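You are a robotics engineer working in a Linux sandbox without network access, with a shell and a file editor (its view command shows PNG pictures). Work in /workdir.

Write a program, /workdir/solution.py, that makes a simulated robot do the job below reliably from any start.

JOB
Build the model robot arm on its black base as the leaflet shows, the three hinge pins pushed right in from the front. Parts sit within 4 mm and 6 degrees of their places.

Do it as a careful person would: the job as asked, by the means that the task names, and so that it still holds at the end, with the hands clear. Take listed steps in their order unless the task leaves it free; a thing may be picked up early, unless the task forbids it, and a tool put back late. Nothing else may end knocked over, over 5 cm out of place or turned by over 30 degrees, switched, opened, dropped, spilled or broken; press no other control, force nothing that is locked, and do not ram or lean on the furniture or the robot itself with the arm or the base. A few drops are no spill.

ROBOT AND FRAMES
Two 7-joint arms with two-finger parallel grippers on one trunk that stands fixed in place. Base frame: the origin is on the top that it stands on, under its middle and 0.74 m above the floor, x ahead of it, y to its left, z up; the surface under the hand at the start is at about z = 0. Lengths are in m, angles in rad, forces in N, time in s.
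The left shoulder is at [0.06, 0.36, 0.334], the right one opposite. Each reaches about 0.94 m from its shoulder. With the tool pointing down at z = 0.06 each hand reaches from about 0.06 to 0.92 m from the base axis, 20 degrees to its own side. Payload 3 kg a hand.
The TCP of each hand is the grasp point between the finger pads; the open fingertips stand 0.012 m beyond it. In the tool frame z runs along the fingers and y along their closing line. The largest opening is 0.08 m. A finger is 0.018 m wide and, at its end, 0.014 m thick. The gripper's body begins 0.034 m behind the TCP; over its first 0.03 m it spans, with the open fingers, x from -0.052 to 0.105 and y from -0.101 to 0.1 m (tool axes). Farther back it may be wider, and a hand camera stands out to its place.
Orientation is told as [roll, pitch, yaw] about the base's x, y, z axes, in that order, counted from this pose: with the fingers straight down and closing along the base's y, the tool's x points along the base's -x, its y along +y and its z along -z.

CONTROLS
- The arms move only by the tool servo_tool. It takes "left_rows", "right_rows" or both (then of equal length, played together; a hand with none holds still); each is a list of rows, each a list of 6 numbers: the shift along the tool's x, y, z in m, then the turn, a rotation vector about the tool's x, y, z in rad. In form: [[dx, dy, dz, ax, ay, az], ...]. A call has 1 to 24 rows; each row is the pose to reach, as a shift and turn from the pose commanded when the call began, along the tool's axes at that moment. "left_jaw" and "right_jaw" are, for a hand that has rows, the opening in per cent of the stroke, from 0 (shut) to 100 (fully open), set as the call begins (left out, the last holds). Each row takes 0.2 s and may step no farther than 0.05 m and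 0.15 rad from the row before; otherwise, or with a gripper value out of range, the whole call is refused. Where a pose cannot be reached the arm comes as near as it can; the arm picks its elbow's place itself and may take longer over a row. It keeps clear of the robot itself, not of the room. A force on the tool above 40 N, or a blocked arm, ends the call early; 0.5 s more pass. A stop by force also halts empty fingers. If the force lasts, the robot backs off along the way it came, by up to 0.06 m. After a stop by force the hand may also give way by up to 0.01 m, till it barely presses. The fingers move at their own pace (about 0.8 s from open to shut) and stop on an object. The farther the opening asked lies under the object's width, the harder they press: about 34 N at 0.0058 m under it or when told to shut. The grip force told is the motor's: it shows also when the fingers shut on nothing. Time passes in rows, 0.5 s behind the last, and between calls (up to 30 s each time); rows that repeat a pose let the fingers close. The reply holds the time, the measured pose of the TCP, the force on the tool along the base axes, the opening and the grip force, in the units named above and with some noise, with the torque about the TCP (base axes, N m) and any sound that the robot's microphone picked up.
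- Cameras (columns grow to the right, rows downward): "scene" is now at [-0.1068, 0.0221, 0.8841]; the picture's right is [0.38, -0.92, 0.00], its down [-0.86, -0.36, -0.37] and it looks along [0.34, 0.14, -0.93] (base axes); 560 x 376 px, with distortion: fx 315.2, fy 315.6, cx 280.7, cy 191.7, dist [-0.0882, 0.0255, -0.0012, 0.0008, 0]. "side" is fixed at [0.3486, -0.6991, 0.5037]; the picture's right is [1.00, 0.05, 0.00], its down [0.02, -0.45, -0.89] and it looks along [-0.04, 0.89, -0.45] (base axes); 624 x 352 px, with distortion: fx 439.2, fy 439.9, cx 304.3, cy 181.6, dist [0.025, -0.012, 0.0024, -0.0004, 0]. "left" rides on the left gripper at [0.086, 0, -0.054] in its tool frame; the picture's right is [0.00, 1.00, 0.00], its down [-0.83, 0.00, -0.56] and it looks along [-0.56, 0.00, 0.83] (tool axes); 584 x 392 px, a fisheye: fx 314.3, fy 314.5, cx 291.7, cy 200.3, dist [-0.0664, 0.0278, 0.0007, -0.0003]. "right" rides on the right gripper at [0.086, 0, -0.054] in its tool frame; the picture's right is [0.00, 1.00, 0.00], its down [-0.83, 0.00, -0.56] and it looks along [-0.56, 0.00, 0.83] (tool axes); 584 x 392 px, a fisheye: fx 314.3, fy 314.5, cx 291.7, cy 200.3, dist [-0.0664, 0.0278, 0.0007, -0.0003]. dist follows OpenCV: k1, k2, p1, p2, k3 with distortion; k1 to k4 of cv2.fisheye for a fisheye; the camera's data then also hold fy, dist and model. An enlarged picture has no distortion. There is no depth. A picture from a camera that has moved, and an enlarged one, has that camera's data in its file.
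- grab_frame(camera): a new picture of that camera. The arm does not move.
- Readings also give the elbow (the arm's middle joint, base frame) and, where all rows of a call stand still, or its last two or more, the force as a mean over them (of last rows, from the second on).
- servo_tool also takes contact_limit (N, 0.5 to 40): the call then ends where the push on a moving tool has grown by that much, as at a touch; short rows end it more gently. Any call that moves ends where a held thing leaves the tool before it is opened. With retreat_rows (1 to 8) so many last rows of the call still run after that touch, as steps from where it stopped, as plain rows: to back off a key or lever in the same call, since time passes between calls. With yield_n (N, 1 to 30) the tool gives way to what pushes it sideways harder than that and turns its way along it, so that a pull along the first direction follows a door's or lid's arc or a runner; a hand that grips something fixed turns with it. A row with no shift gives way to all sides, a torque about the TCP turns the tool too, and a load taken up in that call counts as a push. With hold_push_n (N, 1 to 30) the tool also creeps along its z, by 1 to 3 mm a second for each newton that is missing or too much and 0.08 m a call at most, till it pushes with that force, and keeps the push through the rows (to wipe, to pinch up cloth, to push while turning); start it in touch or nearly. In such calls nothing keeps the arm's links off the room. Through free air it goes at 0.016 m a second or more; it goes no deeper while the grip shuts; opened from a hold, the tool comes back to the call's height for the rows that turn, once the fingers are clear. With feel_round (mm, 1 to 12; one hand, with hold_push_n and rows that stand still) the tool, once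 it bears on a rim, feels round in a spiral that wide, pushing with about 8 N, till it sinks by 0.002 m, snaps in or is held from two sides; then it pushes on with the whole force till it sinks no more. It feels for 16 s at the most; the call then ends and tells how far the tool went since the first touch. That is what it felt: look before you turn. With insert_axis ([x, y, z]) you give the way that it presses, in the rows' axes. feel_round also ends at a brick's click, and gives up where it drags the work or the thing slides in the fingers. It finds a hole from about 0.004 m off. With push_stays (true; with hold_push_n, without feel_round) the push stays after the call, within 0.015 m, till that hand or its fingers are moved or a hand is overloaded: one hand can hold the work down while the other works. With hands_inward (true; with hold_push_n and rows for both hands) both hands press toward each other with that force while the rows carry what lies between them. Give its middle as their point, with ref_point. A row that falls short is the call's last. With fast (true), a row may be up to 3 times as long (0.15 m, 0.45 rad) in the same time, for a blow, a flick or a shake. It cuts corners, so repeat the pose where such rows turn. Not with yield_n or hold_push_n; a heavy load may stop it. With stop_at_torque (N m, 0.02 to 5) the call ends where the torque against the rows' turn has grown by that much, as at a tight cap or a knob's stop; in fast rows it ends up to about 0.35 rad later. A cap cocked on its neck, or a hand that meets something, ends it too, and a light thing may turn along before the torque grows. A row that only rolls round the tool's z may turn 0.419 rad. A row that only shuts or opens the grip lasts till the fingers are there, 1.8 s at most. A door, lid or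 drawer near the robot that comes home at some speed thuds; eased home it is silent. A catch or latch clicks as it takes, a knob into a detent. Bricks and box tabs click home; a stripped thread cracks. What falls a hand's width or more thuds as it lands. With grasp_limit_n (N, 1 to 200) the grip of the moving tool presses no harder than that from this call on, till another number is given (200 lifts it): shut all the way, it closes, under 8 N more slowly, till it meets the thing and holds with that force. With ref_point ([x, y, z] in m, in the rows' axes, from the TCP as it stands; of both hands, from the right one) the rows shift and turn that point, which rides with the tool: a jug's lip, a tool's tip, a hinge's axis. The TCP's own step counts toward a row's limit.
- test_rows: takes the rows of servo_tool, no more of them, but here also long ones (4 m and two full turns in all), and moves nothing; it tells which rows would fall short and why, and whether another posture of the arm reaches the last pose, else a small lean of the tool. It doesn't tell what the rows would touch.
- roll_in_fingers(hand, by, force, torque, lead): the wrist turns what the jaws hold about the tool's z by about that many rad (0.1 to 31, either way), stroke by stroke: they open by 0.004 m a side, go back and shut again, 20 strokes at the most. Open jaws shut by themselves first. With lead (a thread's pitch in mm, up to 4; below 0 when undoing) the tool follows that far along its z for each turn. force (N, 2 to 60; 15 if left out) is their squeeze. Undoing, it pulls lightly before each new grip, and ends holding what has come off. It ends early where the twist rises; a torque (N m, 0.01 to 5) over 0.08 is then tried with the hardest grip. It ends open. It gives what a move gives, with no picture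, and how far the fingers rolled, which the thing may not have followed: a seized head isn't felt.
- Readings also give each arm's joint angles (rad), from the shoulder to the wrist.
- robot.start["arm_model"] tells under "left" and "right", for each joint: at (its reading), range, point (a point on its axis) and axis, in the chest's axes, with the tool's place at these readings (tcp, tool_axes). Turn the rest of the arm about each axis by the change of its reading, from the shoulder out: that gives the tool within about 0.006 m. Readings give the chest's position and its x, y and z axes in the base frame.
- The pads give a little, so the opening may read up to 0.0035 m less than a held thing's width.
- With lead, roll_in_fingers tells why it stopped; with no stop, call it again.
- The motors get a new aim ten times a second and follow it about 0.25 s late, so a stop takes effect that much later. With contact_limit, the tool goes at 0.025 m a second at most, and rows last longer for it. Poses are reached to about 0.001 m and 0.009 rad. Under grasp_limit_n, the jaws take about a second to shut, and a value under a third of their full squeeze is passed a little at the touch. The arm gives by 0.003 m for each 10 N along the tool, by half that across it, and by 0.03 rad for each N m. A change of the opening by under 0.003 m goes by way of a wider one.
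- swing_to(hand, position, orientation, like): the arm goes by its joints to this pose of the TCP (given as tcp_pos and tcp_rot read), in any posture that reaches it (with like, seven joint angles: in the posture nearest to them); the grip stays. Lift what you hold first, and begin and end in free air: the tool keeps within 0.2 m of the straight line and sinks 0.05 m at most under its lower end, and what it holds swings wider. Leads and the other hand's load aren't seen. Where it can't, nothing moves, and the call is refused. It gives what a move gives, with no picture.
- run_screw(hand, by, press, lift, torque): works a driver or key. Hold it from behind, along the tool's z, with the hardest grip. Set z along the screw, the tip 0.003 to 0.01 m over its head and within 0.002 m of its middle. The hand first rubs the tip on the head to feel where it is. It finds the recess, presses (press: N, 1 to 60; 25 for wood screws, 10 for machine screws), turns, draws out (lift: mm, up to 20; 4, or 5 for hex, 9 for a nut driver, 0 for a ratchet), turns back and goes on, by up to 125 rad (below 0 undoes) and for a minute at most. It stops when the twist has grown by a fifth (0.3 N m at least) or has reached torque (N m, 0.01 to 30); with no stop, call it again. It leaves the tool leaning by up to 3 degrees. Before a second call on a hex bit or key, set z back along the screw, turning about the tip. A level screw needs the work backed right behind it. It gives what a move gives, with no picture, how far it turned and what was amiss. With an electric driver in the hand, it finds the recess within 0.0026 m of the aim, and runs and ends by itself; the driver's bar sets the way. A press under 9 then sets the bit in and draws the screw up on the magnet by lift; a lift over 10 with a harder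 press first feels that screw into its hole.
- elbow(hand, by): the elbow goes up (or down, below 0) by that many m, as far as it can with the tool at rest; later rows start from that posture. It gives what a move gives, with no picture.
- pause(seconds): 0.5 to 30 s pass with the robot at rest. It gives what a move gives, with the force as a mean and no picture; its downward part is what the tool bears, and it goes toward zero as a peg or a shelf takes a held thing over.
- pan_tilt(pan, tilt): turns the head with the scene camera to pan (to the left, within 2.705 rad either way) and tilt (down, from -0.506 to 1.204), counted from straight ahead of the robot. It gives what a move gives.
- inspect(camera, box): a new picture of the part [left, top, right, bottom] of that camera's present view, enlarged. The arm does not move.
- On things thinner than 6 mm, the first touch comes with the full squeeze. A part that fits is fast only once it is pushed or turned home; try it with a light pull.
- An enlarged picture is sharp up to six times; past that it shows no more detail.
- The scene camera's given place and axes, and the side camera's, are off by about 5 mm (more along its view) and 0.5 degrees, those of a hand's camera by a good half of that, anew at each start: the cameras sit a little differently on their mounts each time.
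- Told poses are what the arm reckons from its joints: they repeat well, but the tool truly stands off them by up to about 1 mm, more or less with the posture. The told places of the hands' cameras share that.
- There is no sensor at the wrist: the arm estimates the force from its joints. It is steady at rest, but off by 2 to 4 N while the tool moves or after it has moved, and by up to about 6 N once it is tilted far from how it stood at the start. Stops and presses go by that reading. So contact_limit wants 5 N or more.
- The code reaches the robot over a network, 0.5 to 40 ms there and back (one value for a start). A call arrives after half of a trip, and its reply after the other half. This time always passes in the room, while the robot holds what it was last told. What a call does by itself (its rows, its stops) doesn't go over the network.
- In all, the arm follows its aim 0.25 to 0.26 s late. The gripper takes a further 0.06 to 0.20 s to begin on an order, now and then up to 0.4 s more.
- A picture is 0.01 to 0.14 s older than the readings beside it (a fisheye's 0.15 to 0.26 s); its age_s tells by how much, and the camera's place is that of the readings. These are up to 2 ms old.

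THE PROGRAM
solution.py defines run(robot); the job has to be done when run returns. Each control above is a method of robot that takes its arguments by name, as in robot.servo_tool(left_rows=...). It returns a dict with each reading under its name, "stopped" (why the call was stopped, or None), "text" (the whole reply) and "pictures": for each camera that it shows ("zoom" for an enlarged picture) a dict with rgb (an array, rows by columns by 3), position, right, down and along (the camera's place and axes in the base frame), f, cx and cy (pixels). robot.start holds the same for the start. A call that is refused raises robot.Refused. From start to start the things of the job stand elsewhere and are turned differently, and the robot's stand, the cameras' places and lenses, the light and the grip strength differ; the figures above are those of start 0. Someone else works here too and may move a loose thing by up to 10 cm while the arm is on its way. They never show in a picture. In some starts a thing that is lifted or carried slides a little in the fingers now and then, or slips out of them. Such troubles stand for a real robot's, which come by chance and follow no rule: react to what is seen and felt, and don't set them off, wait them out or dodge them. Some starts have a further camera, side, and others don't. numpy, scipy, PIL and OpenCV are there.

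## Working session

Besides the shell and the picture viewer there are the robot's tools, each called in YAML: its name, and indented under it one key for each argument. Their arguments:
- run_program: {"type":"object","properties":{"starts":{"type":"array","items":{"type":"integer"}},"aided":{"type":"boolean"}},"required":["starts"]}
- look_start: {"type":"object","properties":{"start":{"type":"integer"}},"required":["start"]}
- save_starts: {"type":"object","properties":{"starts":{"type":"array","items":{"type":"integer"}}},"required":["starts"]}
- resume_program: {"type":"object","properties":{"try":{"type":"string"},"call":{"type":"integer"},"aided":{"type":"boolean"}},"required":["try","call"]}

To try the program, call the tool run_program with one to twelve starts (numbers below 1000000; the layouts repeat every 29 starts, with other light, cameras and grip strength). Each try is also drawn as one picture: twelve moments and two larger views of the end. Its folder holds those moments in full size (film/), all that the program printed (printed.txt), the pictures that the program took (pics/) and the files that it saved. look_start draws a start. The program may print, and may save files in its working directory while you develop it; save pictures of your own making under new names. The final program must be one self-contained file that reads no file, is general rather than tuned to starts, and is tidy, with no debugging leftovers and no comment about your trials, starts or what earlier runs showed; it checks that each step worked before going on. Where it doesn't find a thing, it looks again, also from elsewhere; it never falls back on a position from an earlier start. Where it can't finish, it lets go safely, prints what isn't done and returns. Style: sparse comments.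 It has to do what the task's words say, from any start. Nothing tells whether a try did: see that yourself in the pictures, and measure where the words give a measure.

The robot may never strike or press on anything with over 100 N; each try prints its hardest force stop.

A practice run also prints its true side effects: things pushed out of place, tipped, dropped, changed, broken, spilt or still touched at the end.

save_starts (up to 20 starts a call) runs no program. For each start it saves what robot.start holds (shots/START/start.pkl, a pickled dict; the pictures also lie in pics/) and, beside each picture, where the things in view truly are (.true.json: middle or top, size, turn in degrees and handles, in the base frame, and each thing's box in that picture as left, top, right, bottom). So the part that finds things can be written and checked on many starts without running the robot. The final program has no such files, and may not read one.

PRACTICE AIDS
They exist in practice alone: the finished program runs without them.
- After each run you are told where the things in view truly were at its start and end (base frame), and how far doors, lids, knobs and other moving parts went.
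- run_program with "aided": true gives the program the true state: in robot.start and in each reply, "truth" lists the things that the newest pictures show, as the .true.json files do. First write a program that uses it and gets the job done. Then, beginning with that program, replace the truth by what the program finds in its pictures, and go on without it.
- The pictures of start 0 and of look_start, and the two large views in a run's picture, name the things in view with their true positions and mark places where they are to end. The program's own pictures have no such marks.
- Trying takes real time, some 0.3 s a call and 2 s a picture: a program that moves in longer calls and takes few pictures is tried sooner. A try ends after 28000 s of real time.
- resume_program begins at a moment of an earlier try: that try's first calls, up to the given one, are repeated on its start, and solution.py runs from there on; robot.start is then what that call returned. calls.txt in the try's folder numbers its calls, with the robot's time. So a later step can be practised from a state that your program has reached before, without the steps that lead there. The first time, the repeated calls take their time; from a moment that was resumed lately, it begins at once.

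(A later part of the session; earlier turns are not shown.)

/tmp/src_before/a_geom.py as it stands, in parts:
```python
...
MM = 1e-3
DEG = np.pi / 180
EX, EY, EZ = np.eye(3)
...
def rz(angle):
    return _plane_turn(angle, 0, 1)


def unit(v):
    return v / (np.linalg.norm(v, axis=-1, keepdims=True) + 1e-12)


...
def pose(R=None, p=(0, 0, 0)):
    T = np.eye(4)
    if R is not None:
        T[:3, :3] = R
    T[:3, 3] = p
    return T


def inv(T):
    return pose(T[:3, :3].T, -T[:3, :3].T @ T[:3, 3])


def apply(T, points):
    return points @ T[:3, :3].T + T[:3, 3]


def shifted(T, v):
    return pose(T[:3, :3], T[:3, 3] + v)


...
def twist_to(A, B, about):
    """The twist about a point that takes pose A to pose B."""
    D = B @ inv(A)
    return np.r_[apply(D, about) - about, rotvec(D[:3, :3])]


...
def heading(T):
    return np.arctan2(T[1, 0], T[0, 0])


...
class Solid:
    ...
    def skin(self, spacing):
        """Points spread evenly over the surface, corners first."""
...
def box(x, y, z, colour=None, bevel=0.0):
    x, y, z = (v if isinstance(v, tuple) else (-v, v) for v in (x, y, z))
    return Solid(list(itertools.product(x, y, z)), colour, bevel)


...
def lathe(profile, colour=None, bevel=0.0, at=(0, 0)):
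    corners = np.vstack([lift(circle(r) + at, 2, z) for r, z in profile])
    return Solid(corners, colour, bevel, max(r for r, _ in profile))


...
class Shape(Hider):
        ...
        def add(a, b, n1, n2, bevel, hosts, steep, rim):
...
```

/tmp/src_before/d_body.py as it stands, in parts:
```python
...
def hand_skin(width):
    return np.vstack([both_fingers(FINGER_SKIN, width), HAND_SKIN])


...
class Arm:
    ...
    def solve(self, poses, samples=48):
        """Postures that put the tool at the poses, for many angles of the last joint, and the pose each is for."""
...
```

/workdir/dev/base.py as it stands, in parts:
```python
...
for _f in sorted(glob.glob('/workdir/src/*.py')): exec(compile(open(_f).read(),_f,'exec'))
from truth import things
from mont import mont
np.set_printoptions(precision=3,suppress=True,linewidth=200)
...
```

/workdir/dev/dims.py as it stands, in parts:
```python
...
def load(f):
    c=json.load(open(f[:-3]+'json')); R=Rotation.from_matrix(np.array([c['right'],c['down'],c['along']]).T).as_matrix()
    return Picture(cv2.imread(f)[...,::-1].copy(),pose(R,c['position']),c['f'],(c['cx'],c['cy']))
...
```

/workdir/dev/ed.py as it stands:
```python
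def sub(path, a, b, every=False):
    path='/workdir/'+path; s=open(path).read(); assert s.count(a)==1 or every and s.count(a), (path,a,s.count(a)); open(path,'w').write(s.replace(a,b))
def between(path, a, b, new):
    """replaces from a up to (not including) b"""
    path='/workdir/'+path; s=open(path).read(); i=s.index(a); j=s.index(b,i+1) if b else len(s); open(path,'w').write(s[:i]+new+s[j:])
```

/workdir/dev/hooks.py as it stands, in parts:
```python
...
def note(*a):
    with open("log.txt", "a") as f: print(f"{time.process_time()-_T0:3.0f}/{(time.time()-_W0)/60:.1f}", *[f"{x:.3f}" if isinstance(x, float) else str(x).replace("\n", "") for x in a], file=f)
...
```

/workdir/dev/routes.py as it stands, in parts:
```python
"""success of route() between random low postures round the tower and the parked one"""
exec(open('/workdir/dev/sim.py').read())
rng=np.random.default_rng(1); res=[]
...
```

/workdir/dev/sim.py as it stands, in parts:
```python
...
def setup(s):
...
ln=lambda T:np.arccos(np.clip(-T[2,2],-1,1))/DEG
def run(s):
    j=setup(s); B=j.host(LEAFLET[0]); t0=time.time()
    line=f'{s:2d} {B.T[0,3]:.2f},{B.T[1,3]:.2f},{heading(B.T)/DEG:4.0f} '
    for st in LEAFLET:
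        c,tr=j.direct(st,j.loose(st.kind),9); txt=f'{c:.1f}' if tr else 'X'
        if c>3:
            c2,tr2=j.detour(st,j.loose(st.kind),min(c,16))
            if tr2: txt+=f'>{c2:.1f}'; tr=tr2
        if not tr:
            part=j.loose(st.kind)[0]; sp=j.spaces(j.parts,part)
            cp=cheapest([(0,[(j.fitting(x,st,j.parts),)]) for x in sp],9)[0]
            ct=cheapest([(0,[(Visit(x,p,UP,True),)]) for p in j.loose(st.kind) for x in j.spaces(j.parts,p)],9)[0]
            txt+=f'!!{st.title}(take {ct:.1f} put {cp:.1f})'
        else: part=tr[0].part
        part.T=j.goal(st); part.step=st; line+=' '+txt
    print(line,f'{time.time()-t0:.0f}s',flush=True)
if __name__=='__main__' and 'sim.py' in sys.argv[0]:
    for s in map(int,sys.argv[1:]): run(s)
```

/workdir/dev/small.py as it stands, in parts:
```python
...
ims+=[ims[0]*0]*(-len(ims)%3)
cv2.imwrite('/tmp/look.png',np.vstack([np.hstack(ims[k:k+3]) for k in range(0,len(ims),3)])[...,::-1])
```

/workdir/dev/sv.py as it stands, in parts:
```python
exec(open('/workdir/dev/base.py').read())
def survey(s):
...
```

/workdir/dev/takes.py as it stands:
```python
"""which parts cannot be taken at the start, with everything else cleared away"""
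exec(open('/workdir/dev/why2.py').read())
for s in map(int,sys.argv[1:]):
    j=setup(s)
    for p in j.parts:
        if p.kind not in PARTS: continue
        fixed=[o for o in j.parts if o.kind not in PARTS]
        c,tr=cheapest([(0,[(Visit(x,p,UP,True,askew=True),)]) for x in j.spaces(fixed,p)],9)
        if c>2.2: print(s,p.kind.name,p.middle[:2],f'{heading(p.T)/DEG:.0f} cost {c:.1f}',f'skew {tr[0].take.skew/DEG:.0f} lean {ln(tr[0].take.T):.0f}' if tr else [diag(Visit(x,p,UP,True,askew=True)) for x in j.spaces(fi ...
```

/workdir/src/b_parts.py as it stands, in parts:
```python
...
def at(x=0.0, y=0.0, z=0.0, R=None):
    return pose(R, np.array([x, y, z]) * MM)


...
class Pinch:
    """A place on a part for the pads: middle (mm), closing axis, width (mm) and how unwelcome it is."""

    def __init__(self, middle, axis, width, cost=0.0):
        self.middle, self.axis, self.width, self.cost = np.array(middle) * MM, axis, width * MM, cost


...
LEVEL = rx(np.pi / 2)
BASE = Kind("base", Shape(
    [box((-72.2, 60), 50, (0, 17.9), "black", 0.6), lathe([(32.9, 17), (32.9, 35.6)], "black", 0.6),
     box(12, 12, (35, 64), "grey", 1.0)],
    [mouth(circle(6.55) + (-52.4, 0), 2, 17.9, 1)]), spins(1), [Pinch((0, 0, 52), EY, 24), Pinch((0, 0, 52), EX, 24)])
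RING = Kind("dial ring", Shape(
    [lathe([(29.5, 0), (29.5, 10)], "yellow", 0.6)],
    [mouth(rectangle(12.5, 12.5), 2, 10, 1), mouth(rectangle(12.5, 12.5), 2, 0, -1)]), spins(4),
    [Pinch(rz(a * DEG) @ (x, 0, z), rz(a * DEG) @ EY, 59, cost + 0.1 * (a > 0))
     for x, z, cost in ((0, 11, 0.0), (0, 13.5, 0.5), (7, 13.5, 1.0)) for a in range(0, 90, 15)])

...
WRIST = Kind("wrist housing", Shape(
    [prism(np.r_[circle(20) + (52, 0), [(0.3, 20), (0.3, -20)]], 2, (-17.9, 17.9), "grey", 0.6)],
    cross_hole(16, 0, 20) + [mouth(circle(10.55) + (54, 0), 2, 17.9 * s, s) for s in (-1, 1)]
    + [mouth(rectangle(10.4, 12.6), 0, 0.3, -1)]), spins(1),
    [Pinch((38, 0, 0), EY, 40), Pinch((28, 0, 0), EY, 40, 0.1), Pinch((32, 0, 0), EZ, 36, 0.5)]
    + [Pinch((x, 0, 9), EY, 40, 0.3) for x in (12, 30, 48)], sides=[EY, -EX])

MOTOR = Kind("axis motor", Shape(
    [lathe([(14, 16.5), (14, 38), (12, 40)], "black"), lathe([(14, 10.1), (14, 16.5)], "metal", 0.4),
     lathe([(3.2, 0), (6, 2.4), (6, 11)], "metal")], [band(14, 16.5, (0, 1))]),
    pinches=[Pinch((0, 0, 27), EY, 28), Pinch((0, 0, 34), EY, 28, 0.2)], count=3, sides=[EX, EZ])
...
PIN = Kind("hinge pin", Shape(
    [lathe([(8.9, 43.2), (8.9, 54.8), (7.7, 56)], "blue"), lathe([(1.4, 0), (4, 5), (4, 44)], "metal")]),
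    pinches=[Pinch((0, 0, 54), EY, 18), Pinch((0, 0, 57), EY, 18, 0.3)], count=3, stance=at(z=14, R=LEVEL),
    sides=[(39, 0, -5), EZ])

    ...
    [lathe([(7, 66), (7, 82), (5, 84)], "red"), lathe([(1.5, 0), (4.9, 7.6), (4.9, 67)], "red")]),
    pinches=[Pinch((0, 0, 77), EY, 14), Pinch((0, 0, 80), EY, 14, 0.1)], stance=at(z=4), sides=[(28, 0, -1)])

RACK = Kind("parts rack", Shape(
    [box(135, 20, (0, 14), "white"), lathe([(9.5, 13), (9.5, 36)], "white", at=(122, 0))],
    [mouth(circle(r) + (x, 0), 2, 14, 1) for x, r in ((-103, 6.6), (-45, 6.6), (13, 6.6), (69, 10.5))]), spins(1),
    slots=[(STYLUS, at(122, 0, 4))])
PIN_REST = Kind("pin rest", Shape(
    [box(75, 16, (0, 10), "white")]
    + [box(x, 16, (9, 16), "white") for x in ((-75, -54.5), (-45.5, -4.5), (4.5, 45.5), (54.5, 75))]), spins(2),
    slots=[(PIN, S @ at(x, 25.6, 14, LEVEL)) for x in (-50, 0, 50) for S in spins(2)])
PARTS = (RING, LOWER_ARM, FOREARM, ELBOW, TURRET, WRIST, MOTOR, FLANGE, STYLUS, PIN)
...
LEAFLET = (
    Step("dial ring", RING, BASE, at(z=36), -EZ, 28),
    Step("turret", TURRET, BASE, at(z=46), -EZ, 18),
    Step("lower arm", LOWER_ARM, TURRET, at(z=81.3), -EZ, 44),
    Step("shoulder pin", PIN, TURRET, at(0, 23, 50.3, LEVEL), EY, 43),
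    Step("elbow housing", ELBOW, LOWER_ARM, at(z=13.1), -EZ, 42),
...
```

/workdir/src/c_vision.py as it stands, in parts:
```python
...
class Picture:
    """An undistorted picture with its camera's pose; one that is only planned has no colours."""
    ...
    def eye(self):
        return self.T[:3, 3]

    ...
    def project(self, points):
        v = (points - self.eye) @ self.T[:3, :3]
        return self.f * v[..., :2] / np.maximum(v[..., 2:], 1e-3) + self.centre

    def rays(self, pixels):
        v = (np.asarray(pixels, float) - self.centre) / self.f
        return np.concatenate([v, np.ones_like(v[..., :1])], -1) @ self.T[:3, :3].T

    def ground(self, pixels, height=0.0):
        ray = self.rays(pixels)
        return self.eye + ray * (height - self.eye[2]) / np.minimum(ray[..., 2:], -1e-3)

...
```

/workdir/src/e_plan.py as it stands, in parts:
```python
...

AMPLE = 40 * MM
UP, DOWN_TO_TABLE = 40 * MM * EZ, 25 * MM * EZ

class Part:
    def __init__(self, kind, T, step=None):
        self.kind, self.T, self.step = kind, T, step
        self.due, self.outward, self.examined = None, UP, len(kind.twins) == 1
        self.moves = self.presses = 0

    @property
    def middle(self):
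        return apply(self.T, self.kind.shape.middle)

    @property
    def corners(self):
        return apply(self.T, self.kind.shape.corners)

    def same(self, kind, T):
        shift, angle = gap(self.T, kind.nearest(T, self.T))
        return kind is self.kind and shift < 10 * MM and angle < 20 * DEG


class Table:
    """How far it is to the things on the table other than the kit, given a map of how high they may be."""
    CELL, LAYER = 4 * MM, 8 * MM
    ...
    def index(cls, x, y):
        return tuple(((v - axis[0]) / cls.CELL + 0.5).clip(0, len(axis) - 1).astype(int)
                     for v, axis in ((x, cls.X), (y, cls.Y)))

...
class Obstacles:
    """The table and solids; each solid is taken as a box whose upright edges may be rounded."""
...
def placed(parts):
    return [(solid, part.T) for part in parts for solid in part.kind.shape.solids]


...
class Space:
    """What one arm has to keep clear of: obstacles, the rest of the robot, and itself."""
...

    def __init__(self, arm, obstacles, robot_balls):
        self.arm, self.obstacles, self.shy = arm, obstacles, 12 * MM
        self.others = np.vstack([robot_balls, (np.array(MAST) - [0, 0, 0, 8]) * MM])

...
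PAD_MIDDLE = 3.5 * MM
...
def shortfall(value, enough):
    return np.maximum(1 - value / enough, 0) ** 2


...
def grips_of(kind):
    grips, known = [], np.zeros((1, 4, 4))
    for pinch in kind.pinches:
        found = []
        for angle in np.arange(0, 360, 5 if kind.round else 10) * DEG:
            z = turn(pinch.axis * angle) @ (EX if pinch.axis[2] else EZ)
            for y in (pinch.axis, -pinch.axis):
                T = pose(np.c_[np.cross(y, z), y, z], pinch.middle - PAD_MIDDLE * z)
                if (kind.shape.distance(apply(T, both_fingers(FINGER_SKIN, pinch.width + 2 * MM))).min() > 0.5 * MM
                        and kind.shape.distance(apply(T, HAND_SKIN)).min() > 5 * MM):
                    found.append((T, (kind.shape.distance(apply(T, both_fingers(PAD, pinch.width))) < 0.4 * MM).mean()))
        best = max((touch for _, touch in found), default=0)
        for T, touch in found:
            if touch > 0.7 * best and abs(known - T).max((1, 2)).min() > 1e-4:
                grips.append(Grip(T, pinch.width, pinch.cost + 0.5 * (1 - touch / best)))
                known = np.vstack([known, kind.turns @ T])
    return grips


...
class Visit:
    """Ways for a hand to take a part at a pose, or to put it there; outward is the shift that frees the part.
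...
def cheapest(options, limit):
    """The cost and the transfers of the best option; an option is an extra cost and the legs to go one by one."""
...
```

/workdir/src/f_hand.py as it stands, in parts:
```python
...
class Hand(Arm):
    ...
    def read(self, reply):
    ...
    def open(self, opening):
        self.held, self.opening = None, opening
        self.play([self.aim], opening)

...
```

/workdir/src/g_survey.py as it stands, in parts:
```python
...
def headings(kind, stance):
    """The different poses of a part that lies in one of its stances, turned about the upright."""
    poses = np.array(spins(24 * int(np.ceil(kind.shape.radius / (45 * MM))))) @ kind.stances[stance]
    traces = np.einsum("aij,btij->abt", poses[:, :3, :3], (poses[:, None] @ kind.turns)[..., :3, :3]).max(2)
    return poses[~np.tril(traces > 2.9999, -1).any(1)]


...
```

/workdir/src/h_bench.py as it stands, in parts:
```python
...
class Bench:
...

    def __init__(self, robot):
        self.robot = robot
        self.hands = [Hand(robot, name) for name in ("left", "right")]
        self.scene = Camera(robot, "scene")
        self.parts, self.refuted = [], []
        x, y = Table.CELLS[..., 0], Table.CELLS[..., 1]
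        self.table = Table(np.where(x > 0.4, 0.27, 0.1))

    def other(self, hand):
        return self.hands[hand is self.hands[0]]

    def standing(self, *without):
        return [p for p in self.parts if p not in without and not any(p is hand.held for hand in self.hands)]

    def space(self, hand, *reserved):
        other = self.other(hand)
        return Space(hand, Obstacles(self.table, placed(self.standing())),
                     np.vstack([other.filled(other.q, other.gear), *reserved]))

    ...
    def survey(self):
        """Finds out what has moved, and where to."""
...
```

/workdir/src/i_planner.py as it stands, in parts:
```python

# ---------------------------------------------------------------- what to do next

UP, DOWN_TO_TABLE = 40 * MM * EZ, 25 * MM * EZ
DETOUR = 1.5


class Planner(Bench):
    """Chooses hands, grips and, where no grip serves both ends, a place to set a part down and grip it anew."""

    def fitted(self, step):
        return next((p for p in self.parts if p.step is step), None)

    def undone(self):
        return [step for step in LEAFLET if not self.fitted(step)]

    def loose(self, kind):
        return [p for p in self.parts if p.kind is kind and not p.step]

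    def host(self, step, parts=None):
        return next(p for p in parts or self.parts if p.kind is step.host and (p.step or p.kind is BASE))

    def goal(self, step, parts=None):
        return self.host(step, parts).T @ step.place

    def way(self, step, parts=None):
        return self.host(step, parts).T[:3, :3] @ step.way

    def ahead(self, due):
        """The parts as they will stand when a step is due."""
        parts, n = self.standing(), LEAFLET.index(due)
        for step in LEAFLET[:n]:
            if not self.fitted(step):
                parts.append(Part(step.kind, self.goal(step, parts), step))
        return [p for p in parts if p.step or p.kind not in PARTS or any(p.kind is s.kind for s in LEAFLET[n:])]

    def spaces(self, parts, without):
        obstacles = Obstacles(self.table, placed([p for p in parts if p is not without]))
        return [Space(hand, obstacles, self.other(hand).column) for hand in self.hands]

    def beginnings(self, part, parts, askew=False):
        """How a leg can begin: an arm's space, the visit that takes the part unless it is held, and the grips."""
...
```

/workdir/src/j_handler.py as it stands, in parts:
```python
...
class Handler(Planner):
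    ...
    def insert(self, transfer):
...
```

```bash
cd /workdir && python - <<'EOF'
exec(open('dev/ed.py').read())
open('src/i_planner.py','w').write('''

# ---------------------------------------------------------------- what to do next

DETOUR, EASY_FIT, HARD_FIT = 1.5, 3.0, 4.8
SITES = sorted(((0.3 + abs(angle) / 360 + shift / 200, angle * DEG, shift * MM * rz(way * np.pi / 4) @ EX)
                for angle in (0, -28, 28, -55, 55, -90, 90, -135, 135, 180) for shift in (0, 45, 90)
                for way in range(8 if shift else 1)), key=lambda site: site[0])[1:]


class Planner(Bench):
    """Chooses hands and grips and, where no grip serves both ends, a place to set a part down and grip it anew."""
    sites = None

    def fitted(self, step):
        return next((p for p in self.parts if p.step is step), None)

    def undone(self):
        return [step for step in LEAFLET if not self.fitted(step)]

    def loose(self, kind):
        return [p for p in self.parts if p.kind is kind and not p.step]

    def host(self, step, parts=None):
        return next(p for p in parts or self.parts if p.kind is step.host and (p.step or p.kind is BASE))

    def goal(self, step, parts=None):
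        return self.host(step, parts).T @ step.place

    def way(self, step, parts=None):
        return self.host(step, parts).T[:3, :3] @ step.way

    def supposing(self, parts):
        trial = copy.copy(self)
        trial.parts = parts
        return trial

    def ahead(self, due):
        """The parts as they will stand when a step is due."""
        parts, n = self.standing(), LEAFLET.index(due)
        for step in LEAFLET[:n]:
            if not self.fitted(step):
                parts.append(Part(step.kind, self.goal(step, parts), step))
        return [p for p in parts if p.step or p.kind not in PARTS
                or any(p.kind is step.kind and p.due in (step, None) for step in LEAFLET[n:])]

    def spaces(self, parts, without):
        obstacles = Obstacles(self.table, placed([p for p in parts if p is not without]))
        return [Space(hand, obstacles, self.other(hand).column) for hand in self.hands]

    def beginnings(self, part, parts, askew=False):
        """How a leg can begin: an arm's space, the visit that takes the part unless it is held, and the grips."""
        spaces = self.spaces(parts, part)
        return ([(space, (), [space.arm.grip]) for space in spaces if space.arm.held is part]
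                or [(space, (Visit(space, part, part.outward, True, askew=askew),), None) for space in spaces])

    def fitting(self, space, step, parts, grips=None):
        outward = -self.way(step, parts) * (step.depth + 6 * MM)
        return Visit(space, Part(step.kind, self.goal(step, parts), step), outward, False, grips)

    def spots(self, part):
        """Free places on the table that are handy for one arm or the other, with their costs."""
        cells = Table.CELLS[::5, ::5].reshape(-1, 3)
        things = Obstacles(None, placed(self.standing(part))).room(cells + 8 * MM * EZ, ample=0.2)
        room = np.minimum(things, self.table.field[0, ::5, ::5].ravel() * MM) - part.kind.shape.radius
        away = np.linalg.norm(cells - self.base.middle, axis=1)
        costs = 2 * shortfall(room, 80 * MM) + 6 * shortfall(away, 0.3) + 20 * shortfall(0.5, away)
        costs[(room < 10 * MM) | (cells[:, 0] < 0.12)] = np.inf
        spots = []
        for hand in self.hands * 2:
            handy = costs + ((np.linalg.norm((cells - hand.shoulder)[:, :2], axis=1) - 0.42) / 0.25) ** 2
            k = handy.argmin()
            if handy[k] < np.inf:
                spots.append((0.3 * costs[k], cells[k]))
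                costs[np.linalg.norm(cells - cells[k], axis=1) < 0.1] = np.inf
        return spots

    def restings(self, part):
        """Poses in which the part can be left on the table, with their costs."""
        kind, out = part.kind, []
        for cost, spot in self.spots(part):
            for stance, T in enumerate(kind.stances):
                poses = headings(kind, stance) if apply(T, kind.shape.corners)[:, 2].min() < MM else []
                out += [(cost + (stance > 0), Part(kind, shifted(T, spot - apply(T, kind.shape.middle) * [1, 1, 0])))
                        for T in poses[::1 + len(poses) // 13]]
        return out

    def direct(self, step, candidates, limit):
        parts = self.ahead(step)
        return cheapest([(0, [take + (self.fitting(space, step, parts, grips),)])
                         for part in candidates for space, take, grips in self.beginnings(part, parts)], limit)

    def detour(self, step, candidates, limit):
        """Sets a part down now where it can be gripped well when the step is due."""
        parts, options = self.ahead(step), []
        for part in candidates:
            beginnings = self.beginnings(part, self.standing(), True)
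            fits = [self.fitting(space, step, parts) for space in self.spaces(parts, part)]
            for cost, resting in self.restings(part):
                firsts = [take + (Visit(space, resting, DOWN_TO_TABLE, False, grips),) for space, take, grips in beginnings]
                seconds = [(Visit(put.space, resting, UP, True), put) for put in fits]
                options += [(cost + DETOUR * (1 + part.moves), legs) for legs in itertools.product(firsts, seconds)]
        return cheapest(options, limit)

    def chain(self, step, candidates, limit=14):
        """The cost and the transfers of the best way to fit one of the candidates."""
        direct = self.direct(step, candidates, min(limit, 9))
        if direct[0] < EASY_FIT:
            return direct
        return min(direct, self.detour(step, candidates, min(direct[0], limit)), key=lambda found: found[0])

    def move_to(self, part, restings):
        beginnings = self.beginnings(part, self.standing(), True)
        return cheapest([(cost, [take + (Visit(space, resting, DOWN_TO_TABLE, False, grips),)])
                         for cost, resting in restings for space, take, grips in beginnings], 14)[1]

    def aside(self, part):
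        """Transfers that bring a part to a free place, if possible to one that suits its step."""
        if part.kind is BASE:
            return self.move_to(part, self.sites)
        steps = [step for step in self.undone() if step.kind is part.kind and part.due in (step, None)]
        return steps and self.detour(steps[-1], [part], 14)[1] or self.move_to(part, self.restings(part))

    def clearing(self, step, candidates):
        """Transfers that take a loose part out of the way of a step."""
        marks = np.array([self.goal(step, self.ahead(step))[:3, 3]] + [p.middle for p in candidates])
        away = {p: np.linalg.norm(marks - p.middle, axis=1).min() for p in self.standing(*candidates)}
        near = sorted((p for p in away if p.kind in PARTS and not p.step and away[p] < 0.2), key=away.get)

        def works_without(parts):
            return self.supposing([p for p in self.parts if p not in parts]).chain(step, candidates)[1]

        if near and works_without(near):
            n = next(n for n in range(len(near)) if works_without(near[:n + 1]))
            return next(filter(None, map(self.aside, near[n::-1])), None)
        return None

    def trouble(self, T, steps, limit):
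        """How hard the steps are with the base at T and no other loose part about; the hardest goes to the front."""
        total = 0.0
        for step in list(steps):
            trial = self.supposing([Part(BASE, T)] + [p for p in self.parts if p.kind in (RACK, PIN_REST, step.kind)])
            cost = trial.chain(step, trial.loose(step.kind), HARD_FIT + min(limit - total, 5))[0]
            total += np.clip(cost - HARD_FIT, 0, 5)
            if cost > HARD_FIT:
                steps.insert(0, steps.pop(steps.index(step)))
            if total >= limit:
                break
        return total

    def resite(self):
        """Transfers that turn or shift the base, where a step would be too hard with it as it stands."""
        base, steps = self.base, list(LEAFLET)
        others = Obstacles(self.table, placed(self.standing(base)))
        rim = BASE.shape.solids[0].skin(10 * MM) * [1, 1, 0] + 12 * MM * EZ
        self.sites, transfers = [(5, Part(BASE, base.T))], None
        least = self.trouble(base.T, steps, np.inf)
        note("  trouble", least, steps[0].title)  # dev
        for cost, angle, shift in SITES:
            site = Part(BASE, pose(rz(angle) @ base.T[:3, :3], base.T[:3, 3] + shift))
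            if cost < least and others.room(apply(site.T, rim)).min() > 10 * MM:
                cost += self.trouble(site.T, steps, least - cost)
                if cost < least and (found := self.move_to(base, [(0, site)])):
                    note("  site", cost, angle / DEG, shift)  # dev
                    least, transfers, self.sites = cost, found, [(0, site), self.sites[-1]]
        return transfers

    def prepare(self, step):
        """The transfers that lead to a step; the part chosen for it is marked."""
        loose = self.loose(step.kind)
        candidates = [p for p in loose if p.due is step] or [p for p in loose if not p.due] or loose
        cost, transfers = self.chain(step, candidates)
        note("  plan", step.title, cost, len(transfers or ()))  # dev
        if transfers:
            transfers[0].part.due = step
        return transfers or candidates and self.clearing(step, candidates)

    def plan(self):
        """The next transfers; what has to be moved for any step is moved while the model is still low."""
        step, *later = self.undone()
        for part in (hand.held for hand in self.hands if hand.held):
            return part.kind is step.kind and self.chain(step, [part])[1] or self.aside(part)
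        if not self.sites and step is LEAFLET[0] and (transfers := self.resite()):
            return transfers
        for ahead in [step, *later]:
            if not any(p.due is ahead for p in self.parts):
                transfers = self.prepare(ahead)
                if transfers and not transfers[0].goal.step:
                    return transfers
        return self.prepare(step)
''')
sub('src/h_bench.py','''    def space(self, hand, *reserved):''','''    @property
    def base(self):
        return next(p for p in self.parts if p.kind is BASE)

    def with_riders(self, part):
        """The part and all that is fitted to it."""
        riders = [p for p in self.parts if p.step and p.step.host is part.kind and (part.step or part.kind is BASE)]
        return [part] + [p for rider in riders for p in self.with_riders(rider)]

    def shift(self, part, T):
        change = T @ inv(part.T)
        for p in self.with_riders(part):
            p.T = change @ p.T

    def space(self, hand, *reserved):''')
sub('src/b_parts.py','''    """A place on a part for the pads: middle (mm), closing axis, width (mm) and how unwelcome it is."""

    def __init__(self, middle, axis, width, cost=0.0):
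        self.middle, self.axis, self.width, self.cost = np.array(middle) * MM, axis, width * MM, cost
''','''    """A place on a part for the pads: middle, closing axis, width, how unwelcome it is, how near the fingertips."""

    def __init__(self, middle, axis, width, cost=0.0, shallow=0.0):
        self.middle, self.axis, self.width, self.cost = np.array(middle) * MM, axis, width * MM, cost
        self.shallow = shallow * MM
''')
sub('src/e_plan.py','pinch.middle - PAD_MIDDLE * z)','pinch.middle - (PAD_MIDDLE + pinch.shallow) * z)')
sub('src/b_parts.py','pinches=[Pinch((0, 0, 54), EY, 18), Pinch((0, 0, 57), EY, 18, 0.3)], count=3, stance=at(z=14, R=LEVEL),\n    sides=','pinches=[Pinch((0, 0, 54), EY, 18), Pinch((0, 0, 57), EY, 18, 0.3), Pinch((0, 0, 53.5), EY, 18, 0.5, 3.5)],\n    count=3, stance=at(z=14, R=LEVEL), sides=')
sub('src/b_parts.py','pinches=[Pinch((0, 0, 77), EY, 14), Pinch((0, 0, 80), EY, 14, 0.1)], stance=at(z=4), sides=','pinches=[Pinch((0, 0, 77), EY, 14), Pinch((0, 0, 80), EY, 14, 0.1), Pinch((0, 0, 77), EY, 14, 0.8, 4.5)],\n    stance=at(z=4), sides=')
sub('src/e_plan.py','''(1 - value / enough, 0)''','''(1 - value / enough, 0)''')
between('dev/sim.py','def run(s):',"if __name__",'''def run(s):
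    j=setup(s); B=j.base; t0=time.time()
    line=f'{s:2d} {B.T[0,3]:.2f},{B.T[1,3]:.2f},{heading(B.T)/DEG:4.0f} '
    for n in range(40):
        if not j.undone(): break
        tr=j.plan(); st=j.undone()[0]
        if not tr:
            line+=f' !!{st.title}'; part=j.loose(st.kind)[0]; part.T=j.goal(st); part.step=st; continue
        t=tr[0]; c=t.grip.cost+t.take.cost+t.put.cost-.8
        if t.goal.step: line+=f' {c:.1f}'; t.part.step=st
        else:
            line+=f' [{t.part.kind.name[:5]} {c:.1f}'+(f' {twist_to(t.part.T,t.goal.T,t.part.T[:3,3])[[0,1,5]]*[1e3,1e3,1/DEG]}'.replace('  ',' ') if t.part.kind is BASE else '')+']'; t.part.moves+=1
        t.part.T=t.goal.T
    print(line,f'{time.time()-t0:.0f}s',flush=True)
''')
sub('dev/base.py','from truth import things','LAST=[]\nfrom truth import things')
EOF
export OMP_NUM_THREADS=1 OPENBLAS_NUM_THREADS=1; (timeout 550 python dev/sim.py 3 6 10 16 24 > /tmp/simA.txt 2>&1 &); timeout 550 python dev/sim.py 0 17 22 12 15; cat /tmp/simA.txt
```

```text
 0 0.29,0.17,-122  0.8 1.1 3.0 2.9 0.9 3.8 1.4 0.2 0.2 0.9 -0.1 1.3 0.4 -0.3 30s
17 0.29,0.40, -91  [base 0.2 [45. 0. 28.]] [forea 3.7] 1.1 0.6 2.2 1.3 -0.1 1.2 2.6 1.0 0.6 -0.3 0.3 0.6 -0.2 -0.3 260s
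22 0.31,-0.04, -80  [base -0.7 [ 0. -0. -55.]] [hinge 1.9] 0.8 0.1 1.5 1.6 1.3 5.1 0.9 -0.7 -0.6 2.1 0.3 1.3 0.3 0.2 58s
12 0.31,0.09,   0  [lower 0.6] [forea 3.3] 1.2 0.3 0.8 1.1 -0.7 2.2 2.4 -0.4 -0.6 0.8 -0.1 1.1 0.1 -0.4 18s
15 0.35,0.24,-166  1.5 -0.1 2.7 1.5 -0.0 1.0 2.3 0.3 0.1 1.6 !!wrist housing 3.3 -0.2 -0.3 164s
 3 0.28,0.09, -96  [forea 0.3] 0.5 -0.4 0.6 2.5 1.1 2.5 1.1 -0.5 -0.6 -0.5 -0.3 !!wrist pin -0.2 -0.4 357s
 6 0.39,0.20, 180  [base -0.2 [ 0. -0. -55.]] 0.7 0.1 1.2 1.8 3.5 2.2 1.4 -0.3 -0.5 0.5 -0.4 0.6 -0.1 -0.3 24s
10 0.33,0.03, 177  [base -0.4 [ 0.  0. -28.]] [axis  0.6] [wrist 0.7] 0.4 -0.6 0.8 1.5 -0.7 1.5 2.0 0.1 0.4 0.8 -0.5 1.0 1.1 -0.2 21s
16 0.33,0.21,-123  [base -0.7 [ 0.  0. -28.]] 0.2 -0.3 1.0 2.6 0.5 3.6 2.7 -0.5 -0.4 1.9 -0.1 2.2 0.9 -0.3 45s
24 0.32,0.02,  92  [turre 1.1] [forea 0.7] [wrist 1.6] 0.3 -0.7 0.4 1.3 0.1 1.7 1.0 -0.6 -0.7 0.7 0.3 3.2 0.3 -0.2 22s
```

```bash
cd /workdir && export OMP_NUM_THREADS=1 OPENBLAS_NUM_THREADS=1; cat > /tmp/t.py <<'EOF'
import sys; sys.argv=['x']
exec(open('/workdir/dev/why2.py').read())
j=setup(3); W=LEAFLET[11]
print('base',j.base.T[:2,3],[ (p.middle[:2],p.T[:2,2]) for p in j.loose(PIN)])
for st in (LEAFLET[3],LEAFLET[5],W):
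    print(st.title,[round(j.direct(st,[p],9)[0],1) for p in j.loose(PIN)])
for p in j.loose(PIN):
    t=time.time(); print('detour',j.detour(W,[p],14)[0],time.time()-t)
p=j.loose(PIN)[0]
print(j.spots(p))
parts=j.ahead(W)
for c,r in j.restings(p)[::3][:12]:
    print(r.middle,r.T[:3,2],[round(cheapest([(0,[(Visit(x,r,UP,True),)])],9)[0],1) for x in j.spaces(parts,p)],[round(cheapest([(0,[(Visit(x,r,UP,True),j.fitting(x,W,parts))])],9)[0],1) for x in j.spaces(parts,p)])
G=grips_of(PIN)
for x in j.spaces(parts,p):
    print([(round(np.degrees(np.arctan2(np.hypot(*g.T[:2,2]),-g.T[2,2]))),int(np.sign(g.T[2,0])),round(c,1)) for g in G[::2] for c in [cheapest([(0,[(j.fitting(x,W,parts,[g]),)])],9)[0]] if c<9][:30])
EOF
python /tmp/t.py
```

```text
base [0.279 0.088] [(array([ 0.228, -0.253]), array([-0.911,  0.413])), (array([ 0.248, -0.207]), array([-0.921,  0.389])), (array([ 0.268, -0.161]), array([-0.913,  0.408]))]
shoulder pin [inf, np.float64(4.8), np.float64(2.5)]
elbow pin [inf, np.float64(2.5), np.float64(1.8)]
wrist pin [inf, np.float64(1.5), np.float64(2.8)]
detour inf 11.57828950881958
detour 4.424317981599822 4.980708837509155
detour 4.123344544655787 5.302487373352051
[(np.float64(0.0), array([0.48, 0.4 , 0.  ])), (np.float64(0.039531594991394976), array([ 0.54, -0.38,  0.  ])), (np.float64(0.0), array([0.46, 0.5 , 0.  ])), (np.float64(0.002025636604783672), array([ 0.6, -0.3,  0. ]))]
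[0.48  0.4   0.007] [0.992 0.    0.127] [np.float64(0.5), inf] [np.float64(1.8), inf]
[0.48  0.4   0.007] [0.    0.992 0.127] [np.float64(0.2), inf] [np.float64(1.7), inf]
[0.48  0.4   0.007] [-0.992  0.     0.127] [np.float64(0.4), inf] [np.float64(1.7), inf]
[0.48  0.4   0.007] [-0.    -0.992  0.127] [np.float64(0.3), np.float64(3.8)] [np.float64(1.5), inf]
[0.48  0.4   0.028] [ 0.  0. -1.] [inf, inf] [inf, inf]
[ 0.54  -0.38   0.007] [0.496 0.859 0.127] [inf, np.float64(0.4)] [inf, np.float64(1.8)]
[ 0.54  -0.38   0.007] [-0.859  0.496  0.127] [np.float64(2.3), np.float64(0.2)] [inf, np.float64(1.6)]
[ 0.54  -0.38   0.007] [-0.496 -0.859  0.127] [inf, np.float64(0.2)] [inf, np.float64(1.6)]
[ 0.54  -0.38   0.007] [ 0.859 -0.496  0.127] [inf, np.float64(0.2)] [inf, np.float64(1.6)]
[0.46  0.5   0.007] [0.859 0.496 0.127] [np.float64(0.6), inf] [np.float64(1.8), inf]
[0.46  0.5   0.007] [-0.496  0.859  0.127] [np.float64(0.2), inf] [np.float64(1.4), inf]
[0.46  0.5   0.007] [-0.859 -0.496  0.127] [np.float64(0.4), inf] [np.float64(1.6), inf]
[(85, 1, np.float64(1.5)), (75, 1, np.float64(1.5)), (70, 1, np.float64(1.6)), (65, 1, np.float64(1.9)), (60, 1, np.float64(2.6)), (85, 1, np.float64(2.0))]
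[(85, 1, np.float64(1.9)), (75, 1, np.float64(1.4)), (70, 1, np.float64(1.5)), (65, 1, np.float64(2.1)), (60, 1, np.float64(3.6)), (85, 1, np.float64(2.5))]
```

```bash
cd /workdir && export OMP_NUM_THREADS=1 OPENBLAS_NUM_THREADS=1; python dev/takes.py 11 13 14 15; python dev/why2.py 15:wrist\ h 11:top 13:dial 14:dial
```

```text
11 axis motor [ 0.18  -0.326] 120 cost inf ['l: hand 960/1920 ik 827 free 11 best 14mm ball 52(link 7) lean 65', 'r: hand 960/1920 ik 591 free 17 best 14mm ball 52(link 7) lean 65']
13 dial ring [ 0.101 -0.021] 46 cost inf ['l: hand 450/1608 ik 450 free 0 best -10mm ball 46(link 7) lean 50', 'r: hand 450/1608 ik 448 free 0 best -10mm ball 46(link 7) lean 50']
14 forearm [0.123 0.235] 49 cost 4.0 skew 24 lean 30
14 dial ring [0.181 0.372] -11 cost inf ['l: hand 519/1608 ik 308 free 0 best -16mm ball 48(link 7) lean 30', 'r: hand 519/1608 ik 429 free 0 best -16mm ball 48(link 7) lean 30']
15 wrist housing [0.473 0.22 ] 87 cost inf ['l: hand 0/1113', 'r: hand 0/1113']
15:wrist h | [0.473 0.22 ] | 87 | base 17 | axis m 38 | l: hand 0/159 | r: hand 0/159
11:top | [ 0.18  -0.326] | 120 | forear 86 | wrist  126 | l: hand 941/1920 ik 809 free 11 best 14mm ball 52(link 7) lean 65 | r: hand 941/1920 ik 575 free 16 best 14mm ball 52(link 7) lean 65
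13:dial | [ 0.101 -0.021] | 46 | base 69 | axis m 70 | l: hand 407/1608 ik 407 free 0 best -10mm ball 46(link 7) lean 40 | r: hand 407/1608 ik 405 free 0 best -10mm ball 46(link 7) lean 40
14:dial | [0.181 0.372] | -11 | lower  37 | forear 67 | l: hand 486/1608 ik 275 free 0 best -16mm ball 48(link 7) lean 30 | r: hand 486/1608 ik 404 free 0 best -16mm ball 48(link 7) lean 30
```

```bash
cd /workdir && ls runs/*/map.pkl dev/map*.pkl; ls runs/025_start15 runs/025_start12; python - <<'EOF'
import sys; sys.argv=['x']
exec(open('/workdir/dev/sim.py').read())
ims=[]
for s in (15,11,14,13,3):
    im=cv2.imread(f'/workdir/shots/{s}/pics/000_scene.png') if os.path.exists(f'/workdir/shots/{s}/pics/000_scene.png') else cv2.imread(glob.glob(f'/workdir/shots/{s}/pics/*scene.png')[0])
    cv2.putText(im,str(s),(5,20),0,.7,(0,255,255),2); ims.append(im)
ims.append(ims[0]*0)
cv2.imwrite('/tmp/look.png',np.vstack([np.hstack(ims[:3]),np.hstack(ims[3:])]))
EOF
```

```text
dev/map0.pkl
dev/map1.pkl
dev/map10.pkl
dev/map13.pkl
dev/map14.pkl
dev/map17.pkl
dev/map2.pkl
dev/map22.pkl
dev/map3.pkl
dev/map4.pkl
dev/map6.pkl
dev/map7.pkl
dev/map8.pkl
dev/map9.pkl
runs/024_start13/map.pkl
runs/024_start14/map.pkl
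runs/026_start1/map.pkl
runs/026_start2/map.pkl
runs/027_start0/map.pkl
runs/027_start1/map.pkl
runs/027_start2/map.pkl
runs/027_start4/map.pkl
runs/027_start8/map.pkl
runs/025_start12:
calls.pkl
calls.txt
film
film.png
log.txt
pics
printed.txt
solution.py

runs/025_start15:
calls.pkl
calls.txt
film
film.png
log.txt
looks.pkl
pics
printed.txt
solution.py
```

View /tmp/look.png

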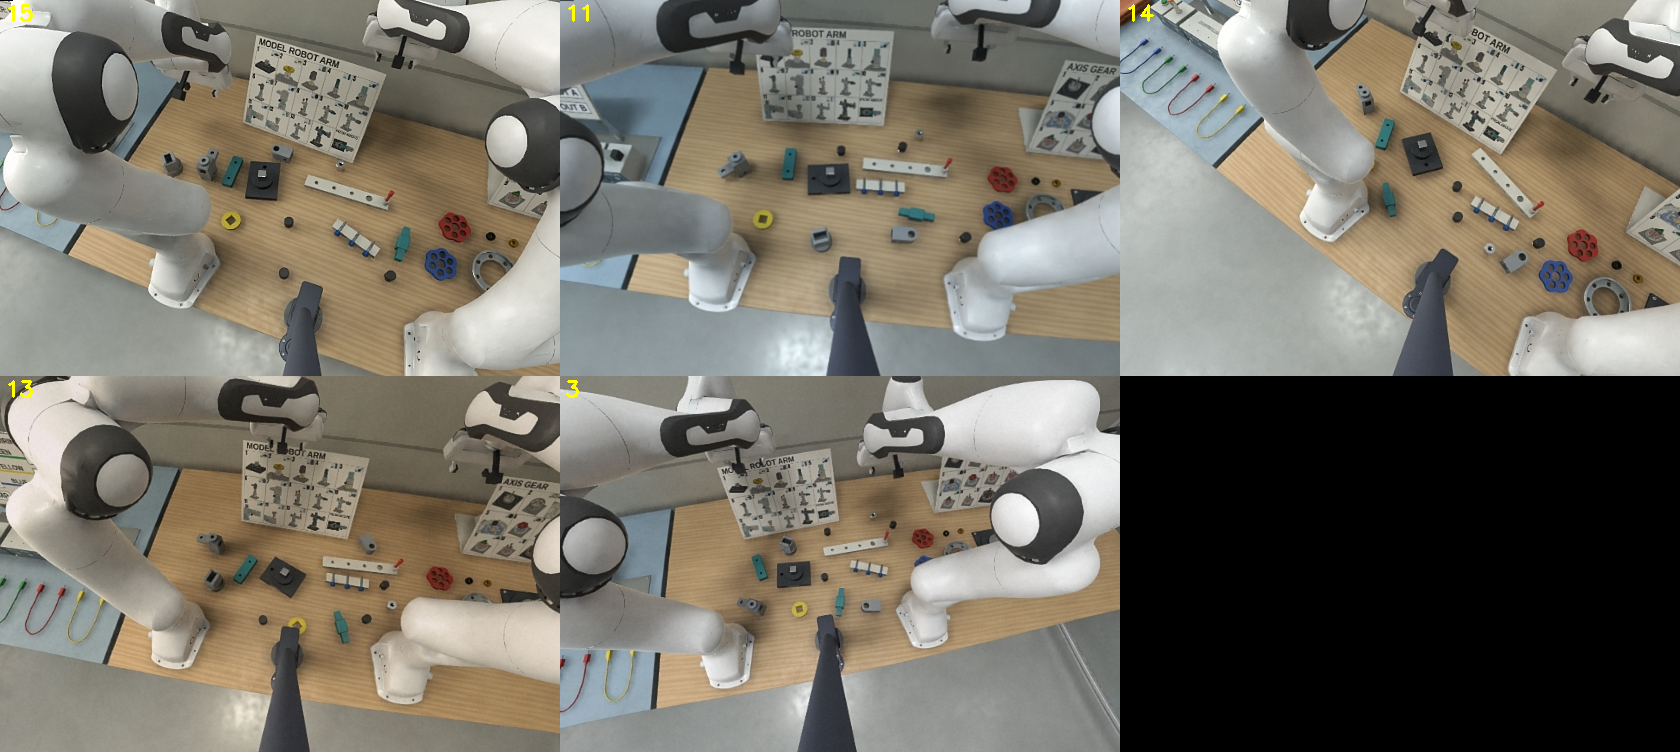

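```bash
cd /workdir && export OMP_NUM_THREADS=1 OPENBLAS_NUM_THREADS=1; python - <<'EOF'
exec(open('dev/ed.py').read())
sub('src/b_parts.py','((0, 11, 0.0), (0, 13.5, 0.5), (7, 13.5, 1.0))','((0, 11, 0.0), (0, 13.5, 0.5), (7, 13.5, 1.0), (13, 13.5, 2.2))')
sub('src/b_parts.py','Pinch((32, 0, 0), EZ, 36, 0.5)]\n','Pinch((32, 0, 0), EZ, 36, 0.5),\n     Pinch((36.1, 0, 12), EX, 71.7, 1.5)]\n')
sub('src/e_plan.py','''    def __init__(self, arm, obstacles, robot_balls):
        self.arm, self.obstacles, self.shy = arm, obstacles, 12 * MM
''','''    def __init__(self, arm, obstacles, robot_balls, shy=SHY):
        self.arm, self.obstacles, self.shy = arm, obstacles, shy
''')
sub('src/e_plan.py','AMPLE = 40 * MM\n','AMPLE, SHY = 40 * MM, 12 * MM\n')
sub('src/i_planner.py','''    sites = None

''','''
    def __init__(self, robot):
        super().__init__(robot)
        self.shy, self.sites, self.put_off = SHY, [], set()

''')
sub('src/i_planner.py','''    def supposing(self, parts):
        trial = copy.copy(self)
        trial.parts = parts
''','''    def supposing(self, **changes):
        trial = copy.copy(self)
        vars(trial).update(changes)
''')
sub('src/i_planner.py','self.other(hand).column) for hand','self.other(hand).column, self.shy) for hand')
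sub('src/i_planner.py','self.supposing([p for p in self.parts if p not in parts])','self.supposing(parts=[p for p in self.parts if p not in parts])')
sub('src/i_planner.py','self.supposing([Part(BASE, T)]','self.supposing(parts=[Part(BASE, T)]')
between('src/i_planner.py','    def prepare(self','    def plan(self','''    def prepare(self, step):
        """The transfers that lead to a step, if need be with less room to the robot's own body; marks its part."""
        loose = self.loose(step.kind)
        candidates = [p for p in loose if p.due is step] or [p for p in loose if not p.due] or loose
        for trial in (self.supposing(shy=shy) for shy in (SHY, 4 * MM, -3 * MM) if candidates):
            cost, transfers = trial.chain(step, candidates)
            note("  plan", step.title, trial.shy / MM, cost, len(transfers or ()))  # dev
            if transfers:
                transfers[0].part.due = step
            if transfers := transfers or trial.clearing(step, candidates):
                return transfers
        self.put_off.add(step)
        return None

''')
sub('src/i_planner.py','if not any(p.due is ahead for p in self.parts):','if ahead not in self.put_off and not any(p.due is ahead for p in self.parts):')
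EOF
cat > /tmp/t.py <<'EOF'
import sys; sys.argv=['x']
exec(open('/workdir/dev/why2.py').read())
for s,kind,k in ((3,PIN,0),(11,MOTOR,None),(13,RING,0),(14,RING,0),(15,WRIST,0)):
    j=setup(s); p=j.loose(kind)[k] if k is not None else min(j.loose(kind),key=lambda p:p.middle[1])
    for shy in (12,4,-3,-10):
        j.shy=shy*MM; t=time.time()
        c,tr=cheapest([(0,[(Visit(x,p,UP,True,askew=True),)]) for x in j.spaces(j.parts,p)],12)
        a=j.aside(p)
        print(s,shy,f'{c:.1f}',tr and (tr[0].hand.name,tr[0].take.T[:3,2],tr[0].take.T[:3,0],round(tr[0].grip.cost,2)),'aside',a and (len(a),round(a[0].take.cost,1),round(a[0].put.cost,1)),f'{time.time()-t:.0f}s',flush=True)
        if a: break
EOF
python /tmp/t.py
```

```text
3 12 2.0 ('left', array([-0.521,  0.236, -0.82 ]), array([-0.747,  0.339,  0.572]), np.float64(0.32)) aside None 19s
3 4 1.3 ('left', array([-0.521,  0.236, -0.82 ]), array([-0.747,  0.339,  0.572]), np.float64(0.32)) aside (2, np.float64(2.2), np.float64(0.8)) 13s
11 12 inf None aside None 6s
11 4 1.6 ('left', array([-0.554, -0.148, -0.819]), array([ 0.791,  0.212, -0.574]), np.float64(0.23)) aside (2, np.float64(2.4), np.float64(0.8)) 2s
13 12 inf None aside None 15s
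13 4 inf None aside None 14s
13 -3 inf None aside None 24s
13 -10 3.7 ('left', array([-0.363,  0.345, -0.866]), array([ 0.627, -0.597, -0.501]), np.float64(0.5)) aside (2, np.float64(2.0), np.float64(0.4)) 10s
14 12 inf None aside None 13s
14 4 inf None aside None 13s
14 -3 inf None aside None 13s
14 -10 3.5 ('right', array([-0.453,  0.212, -0.866]), array([ 0.78 , -0.377, -0.5  ]), np.float64(0.61)) aside (2, np.float64(2.1), np.float64(0.4)) 6s
15 12 1.2 ('left', array([ 0., -0., -1.]), array([-0.999,  0.052, -0.   ]), np.float64(1.51)) aside (2, np.float64(0.1), np.float64(0.1)) 1s
```

```bash
cd /workdir && ls runs/024_start13/ runs/024_start13/pics | head -30; python - <<'EOF'
import sys; sys.argv=['x']
exec(open('/workdir/dev/sim.py').read())
d=pickle.load(open('/workdir/runs/024_start13/survey1.pkl' if os.path.exists('/workdir/runs/024_start13/survey1.pkl') else '/workdir/runs/024_start13/survey.pkl','rb'))
ims=[]
for p in d['pics']:
    rgb=cv2.imdecode(p['rgb'],1); P=Picture(rgb,p['T'],p['f'],p['centre']); print(p['name'],P.eye)
    c=P.project(np.array([0.04,0,0.05])).astype(int)
    im=cv2.warpAffine(rgb,np.float32([[1.5,0,270-1.5*c[0]],[0,1.5,270-1.5*c[1]]]),(540,540))
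    if im.any(): ims.append(im[...,::-1])
import json
for s in (13,):
    for f in glob.glob(f'/workdir/shots/{s}/pics/*.png'): print(f)
cv2.imwrite('/tmp/look.png',np.hstack(ims[:3]))
EOF
```

```text
runs/024_start13/:
calls.txt
film
film.png
log.txt
looks.pkl
map.pkl
pics
printed.txt
solution.py
survey1.pkl

runs/024_start13/pics:
000_left.json
000_left.png
000_right.json
000_right.png
000_scene.json
000_scene.png
000_side.json
000_side.png
007_scene.json
007_scene.png
008_zoom.json
008_zoom.png
009_zoom.json
009_zoom.png
010_zoom.json
010_zoom.png
011_zoom.json
scene [-0.098  0.011  0.882]
left [0.281 0.6   0.622]
right [ 0.241 -0.147  0.5  ]
/workdir/shots/13/pics/000_scene.png
/workdir/shots/13/pics/000_left.png
/workdir/shots/13/pics/000_right.png
/workdir/shots/13/pics/000_side.png
```

View /tmp/look.png

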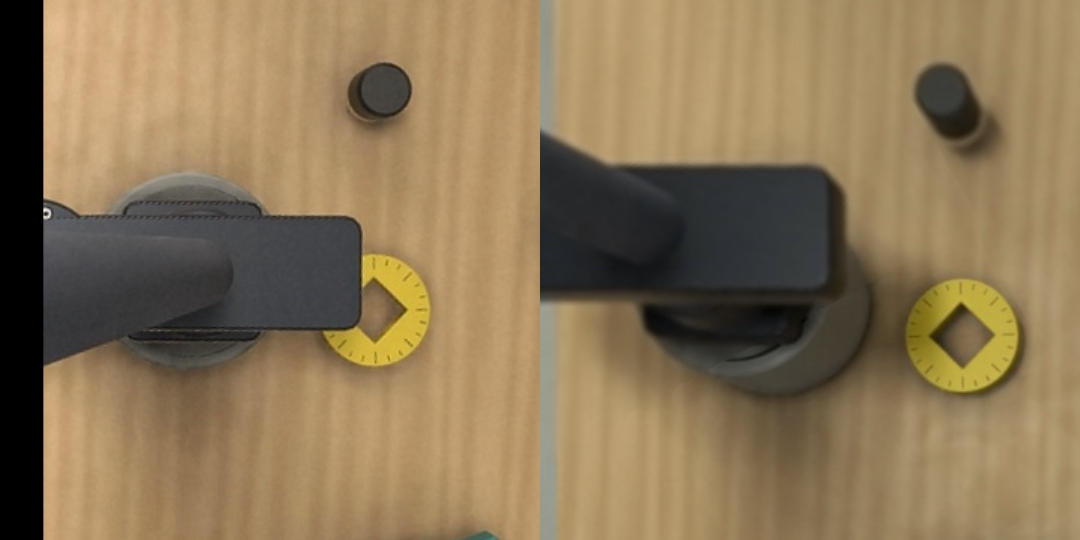

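```bash
cd /workdir && python - <<'EOF'
import sys; sys.argv=['x']
exec(open('/workdir/dev/sim.py').read())
d=pickle.load(open('/workdir/runs/024_start13/survey1.pkl','rb'))
Ps=[Picture(cv2.imdecode(p['rgb'],1),p['T'],p['f'],p['centre']) for p in (d['pics'][0],d['pics'][2])]
def ray(k,uv):
    P=Ps[k]; c=P.project(np.array([0.04,0,0.05])).astype(int); return P.eye,unit(P.rays((np.array(uv)-270)/1.5+c))
def tri(a,b):
    A=np.zeros((3,3));B=np.zeros(3)
    for e,r in (ray(0,a),ray(1,b)): M=np.eye(3)-np.outer(r,r);A+=M;B+=M@e
    return np.linalg.solve(A,B)*1e3
print(tri((362,216),(292,166)),tri((362,329),(292,288)))
e,r=ray(1,(305,302)); t=(0.071-e[0])/r[0]; print((e+t*r)*1e3)
for uv in ((186,173),(186,366)): print(Ps[0].ground((np.array(uv)-270)/1.5+Ps[0].project(np.array([0.04,0,0.05])).astype(int),0.03)*1e3)
j=setup(13); p=j.loose(RING)[0]; j.shy=-10*MM
c,tr=cheapest([(0,[(Visit(x,p,UP,True,askew=True),)]) for x in j.spaces(j.parts,p)],12)
T=tr[0].take.T; sk=apply(T,hand_skin(.077)); bar=box((-150,72),26,(88,110)); foot=lathe([(50,0),(50,60)])
print('real clearance',Obstacles(None,[(bar,np.eye(4)),(foot,np.eye(4))]).room(sk).min())
EOF
```

```text
[ 73.503  26.433 104.294] [ 73.715 -25.915 105.706]
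[ 71.    -25.24   85.063]
[-0.539 49.669 30.   ]
[ -0.143 -49.351  30.   ]
real clearance 0.005622175081906905
```

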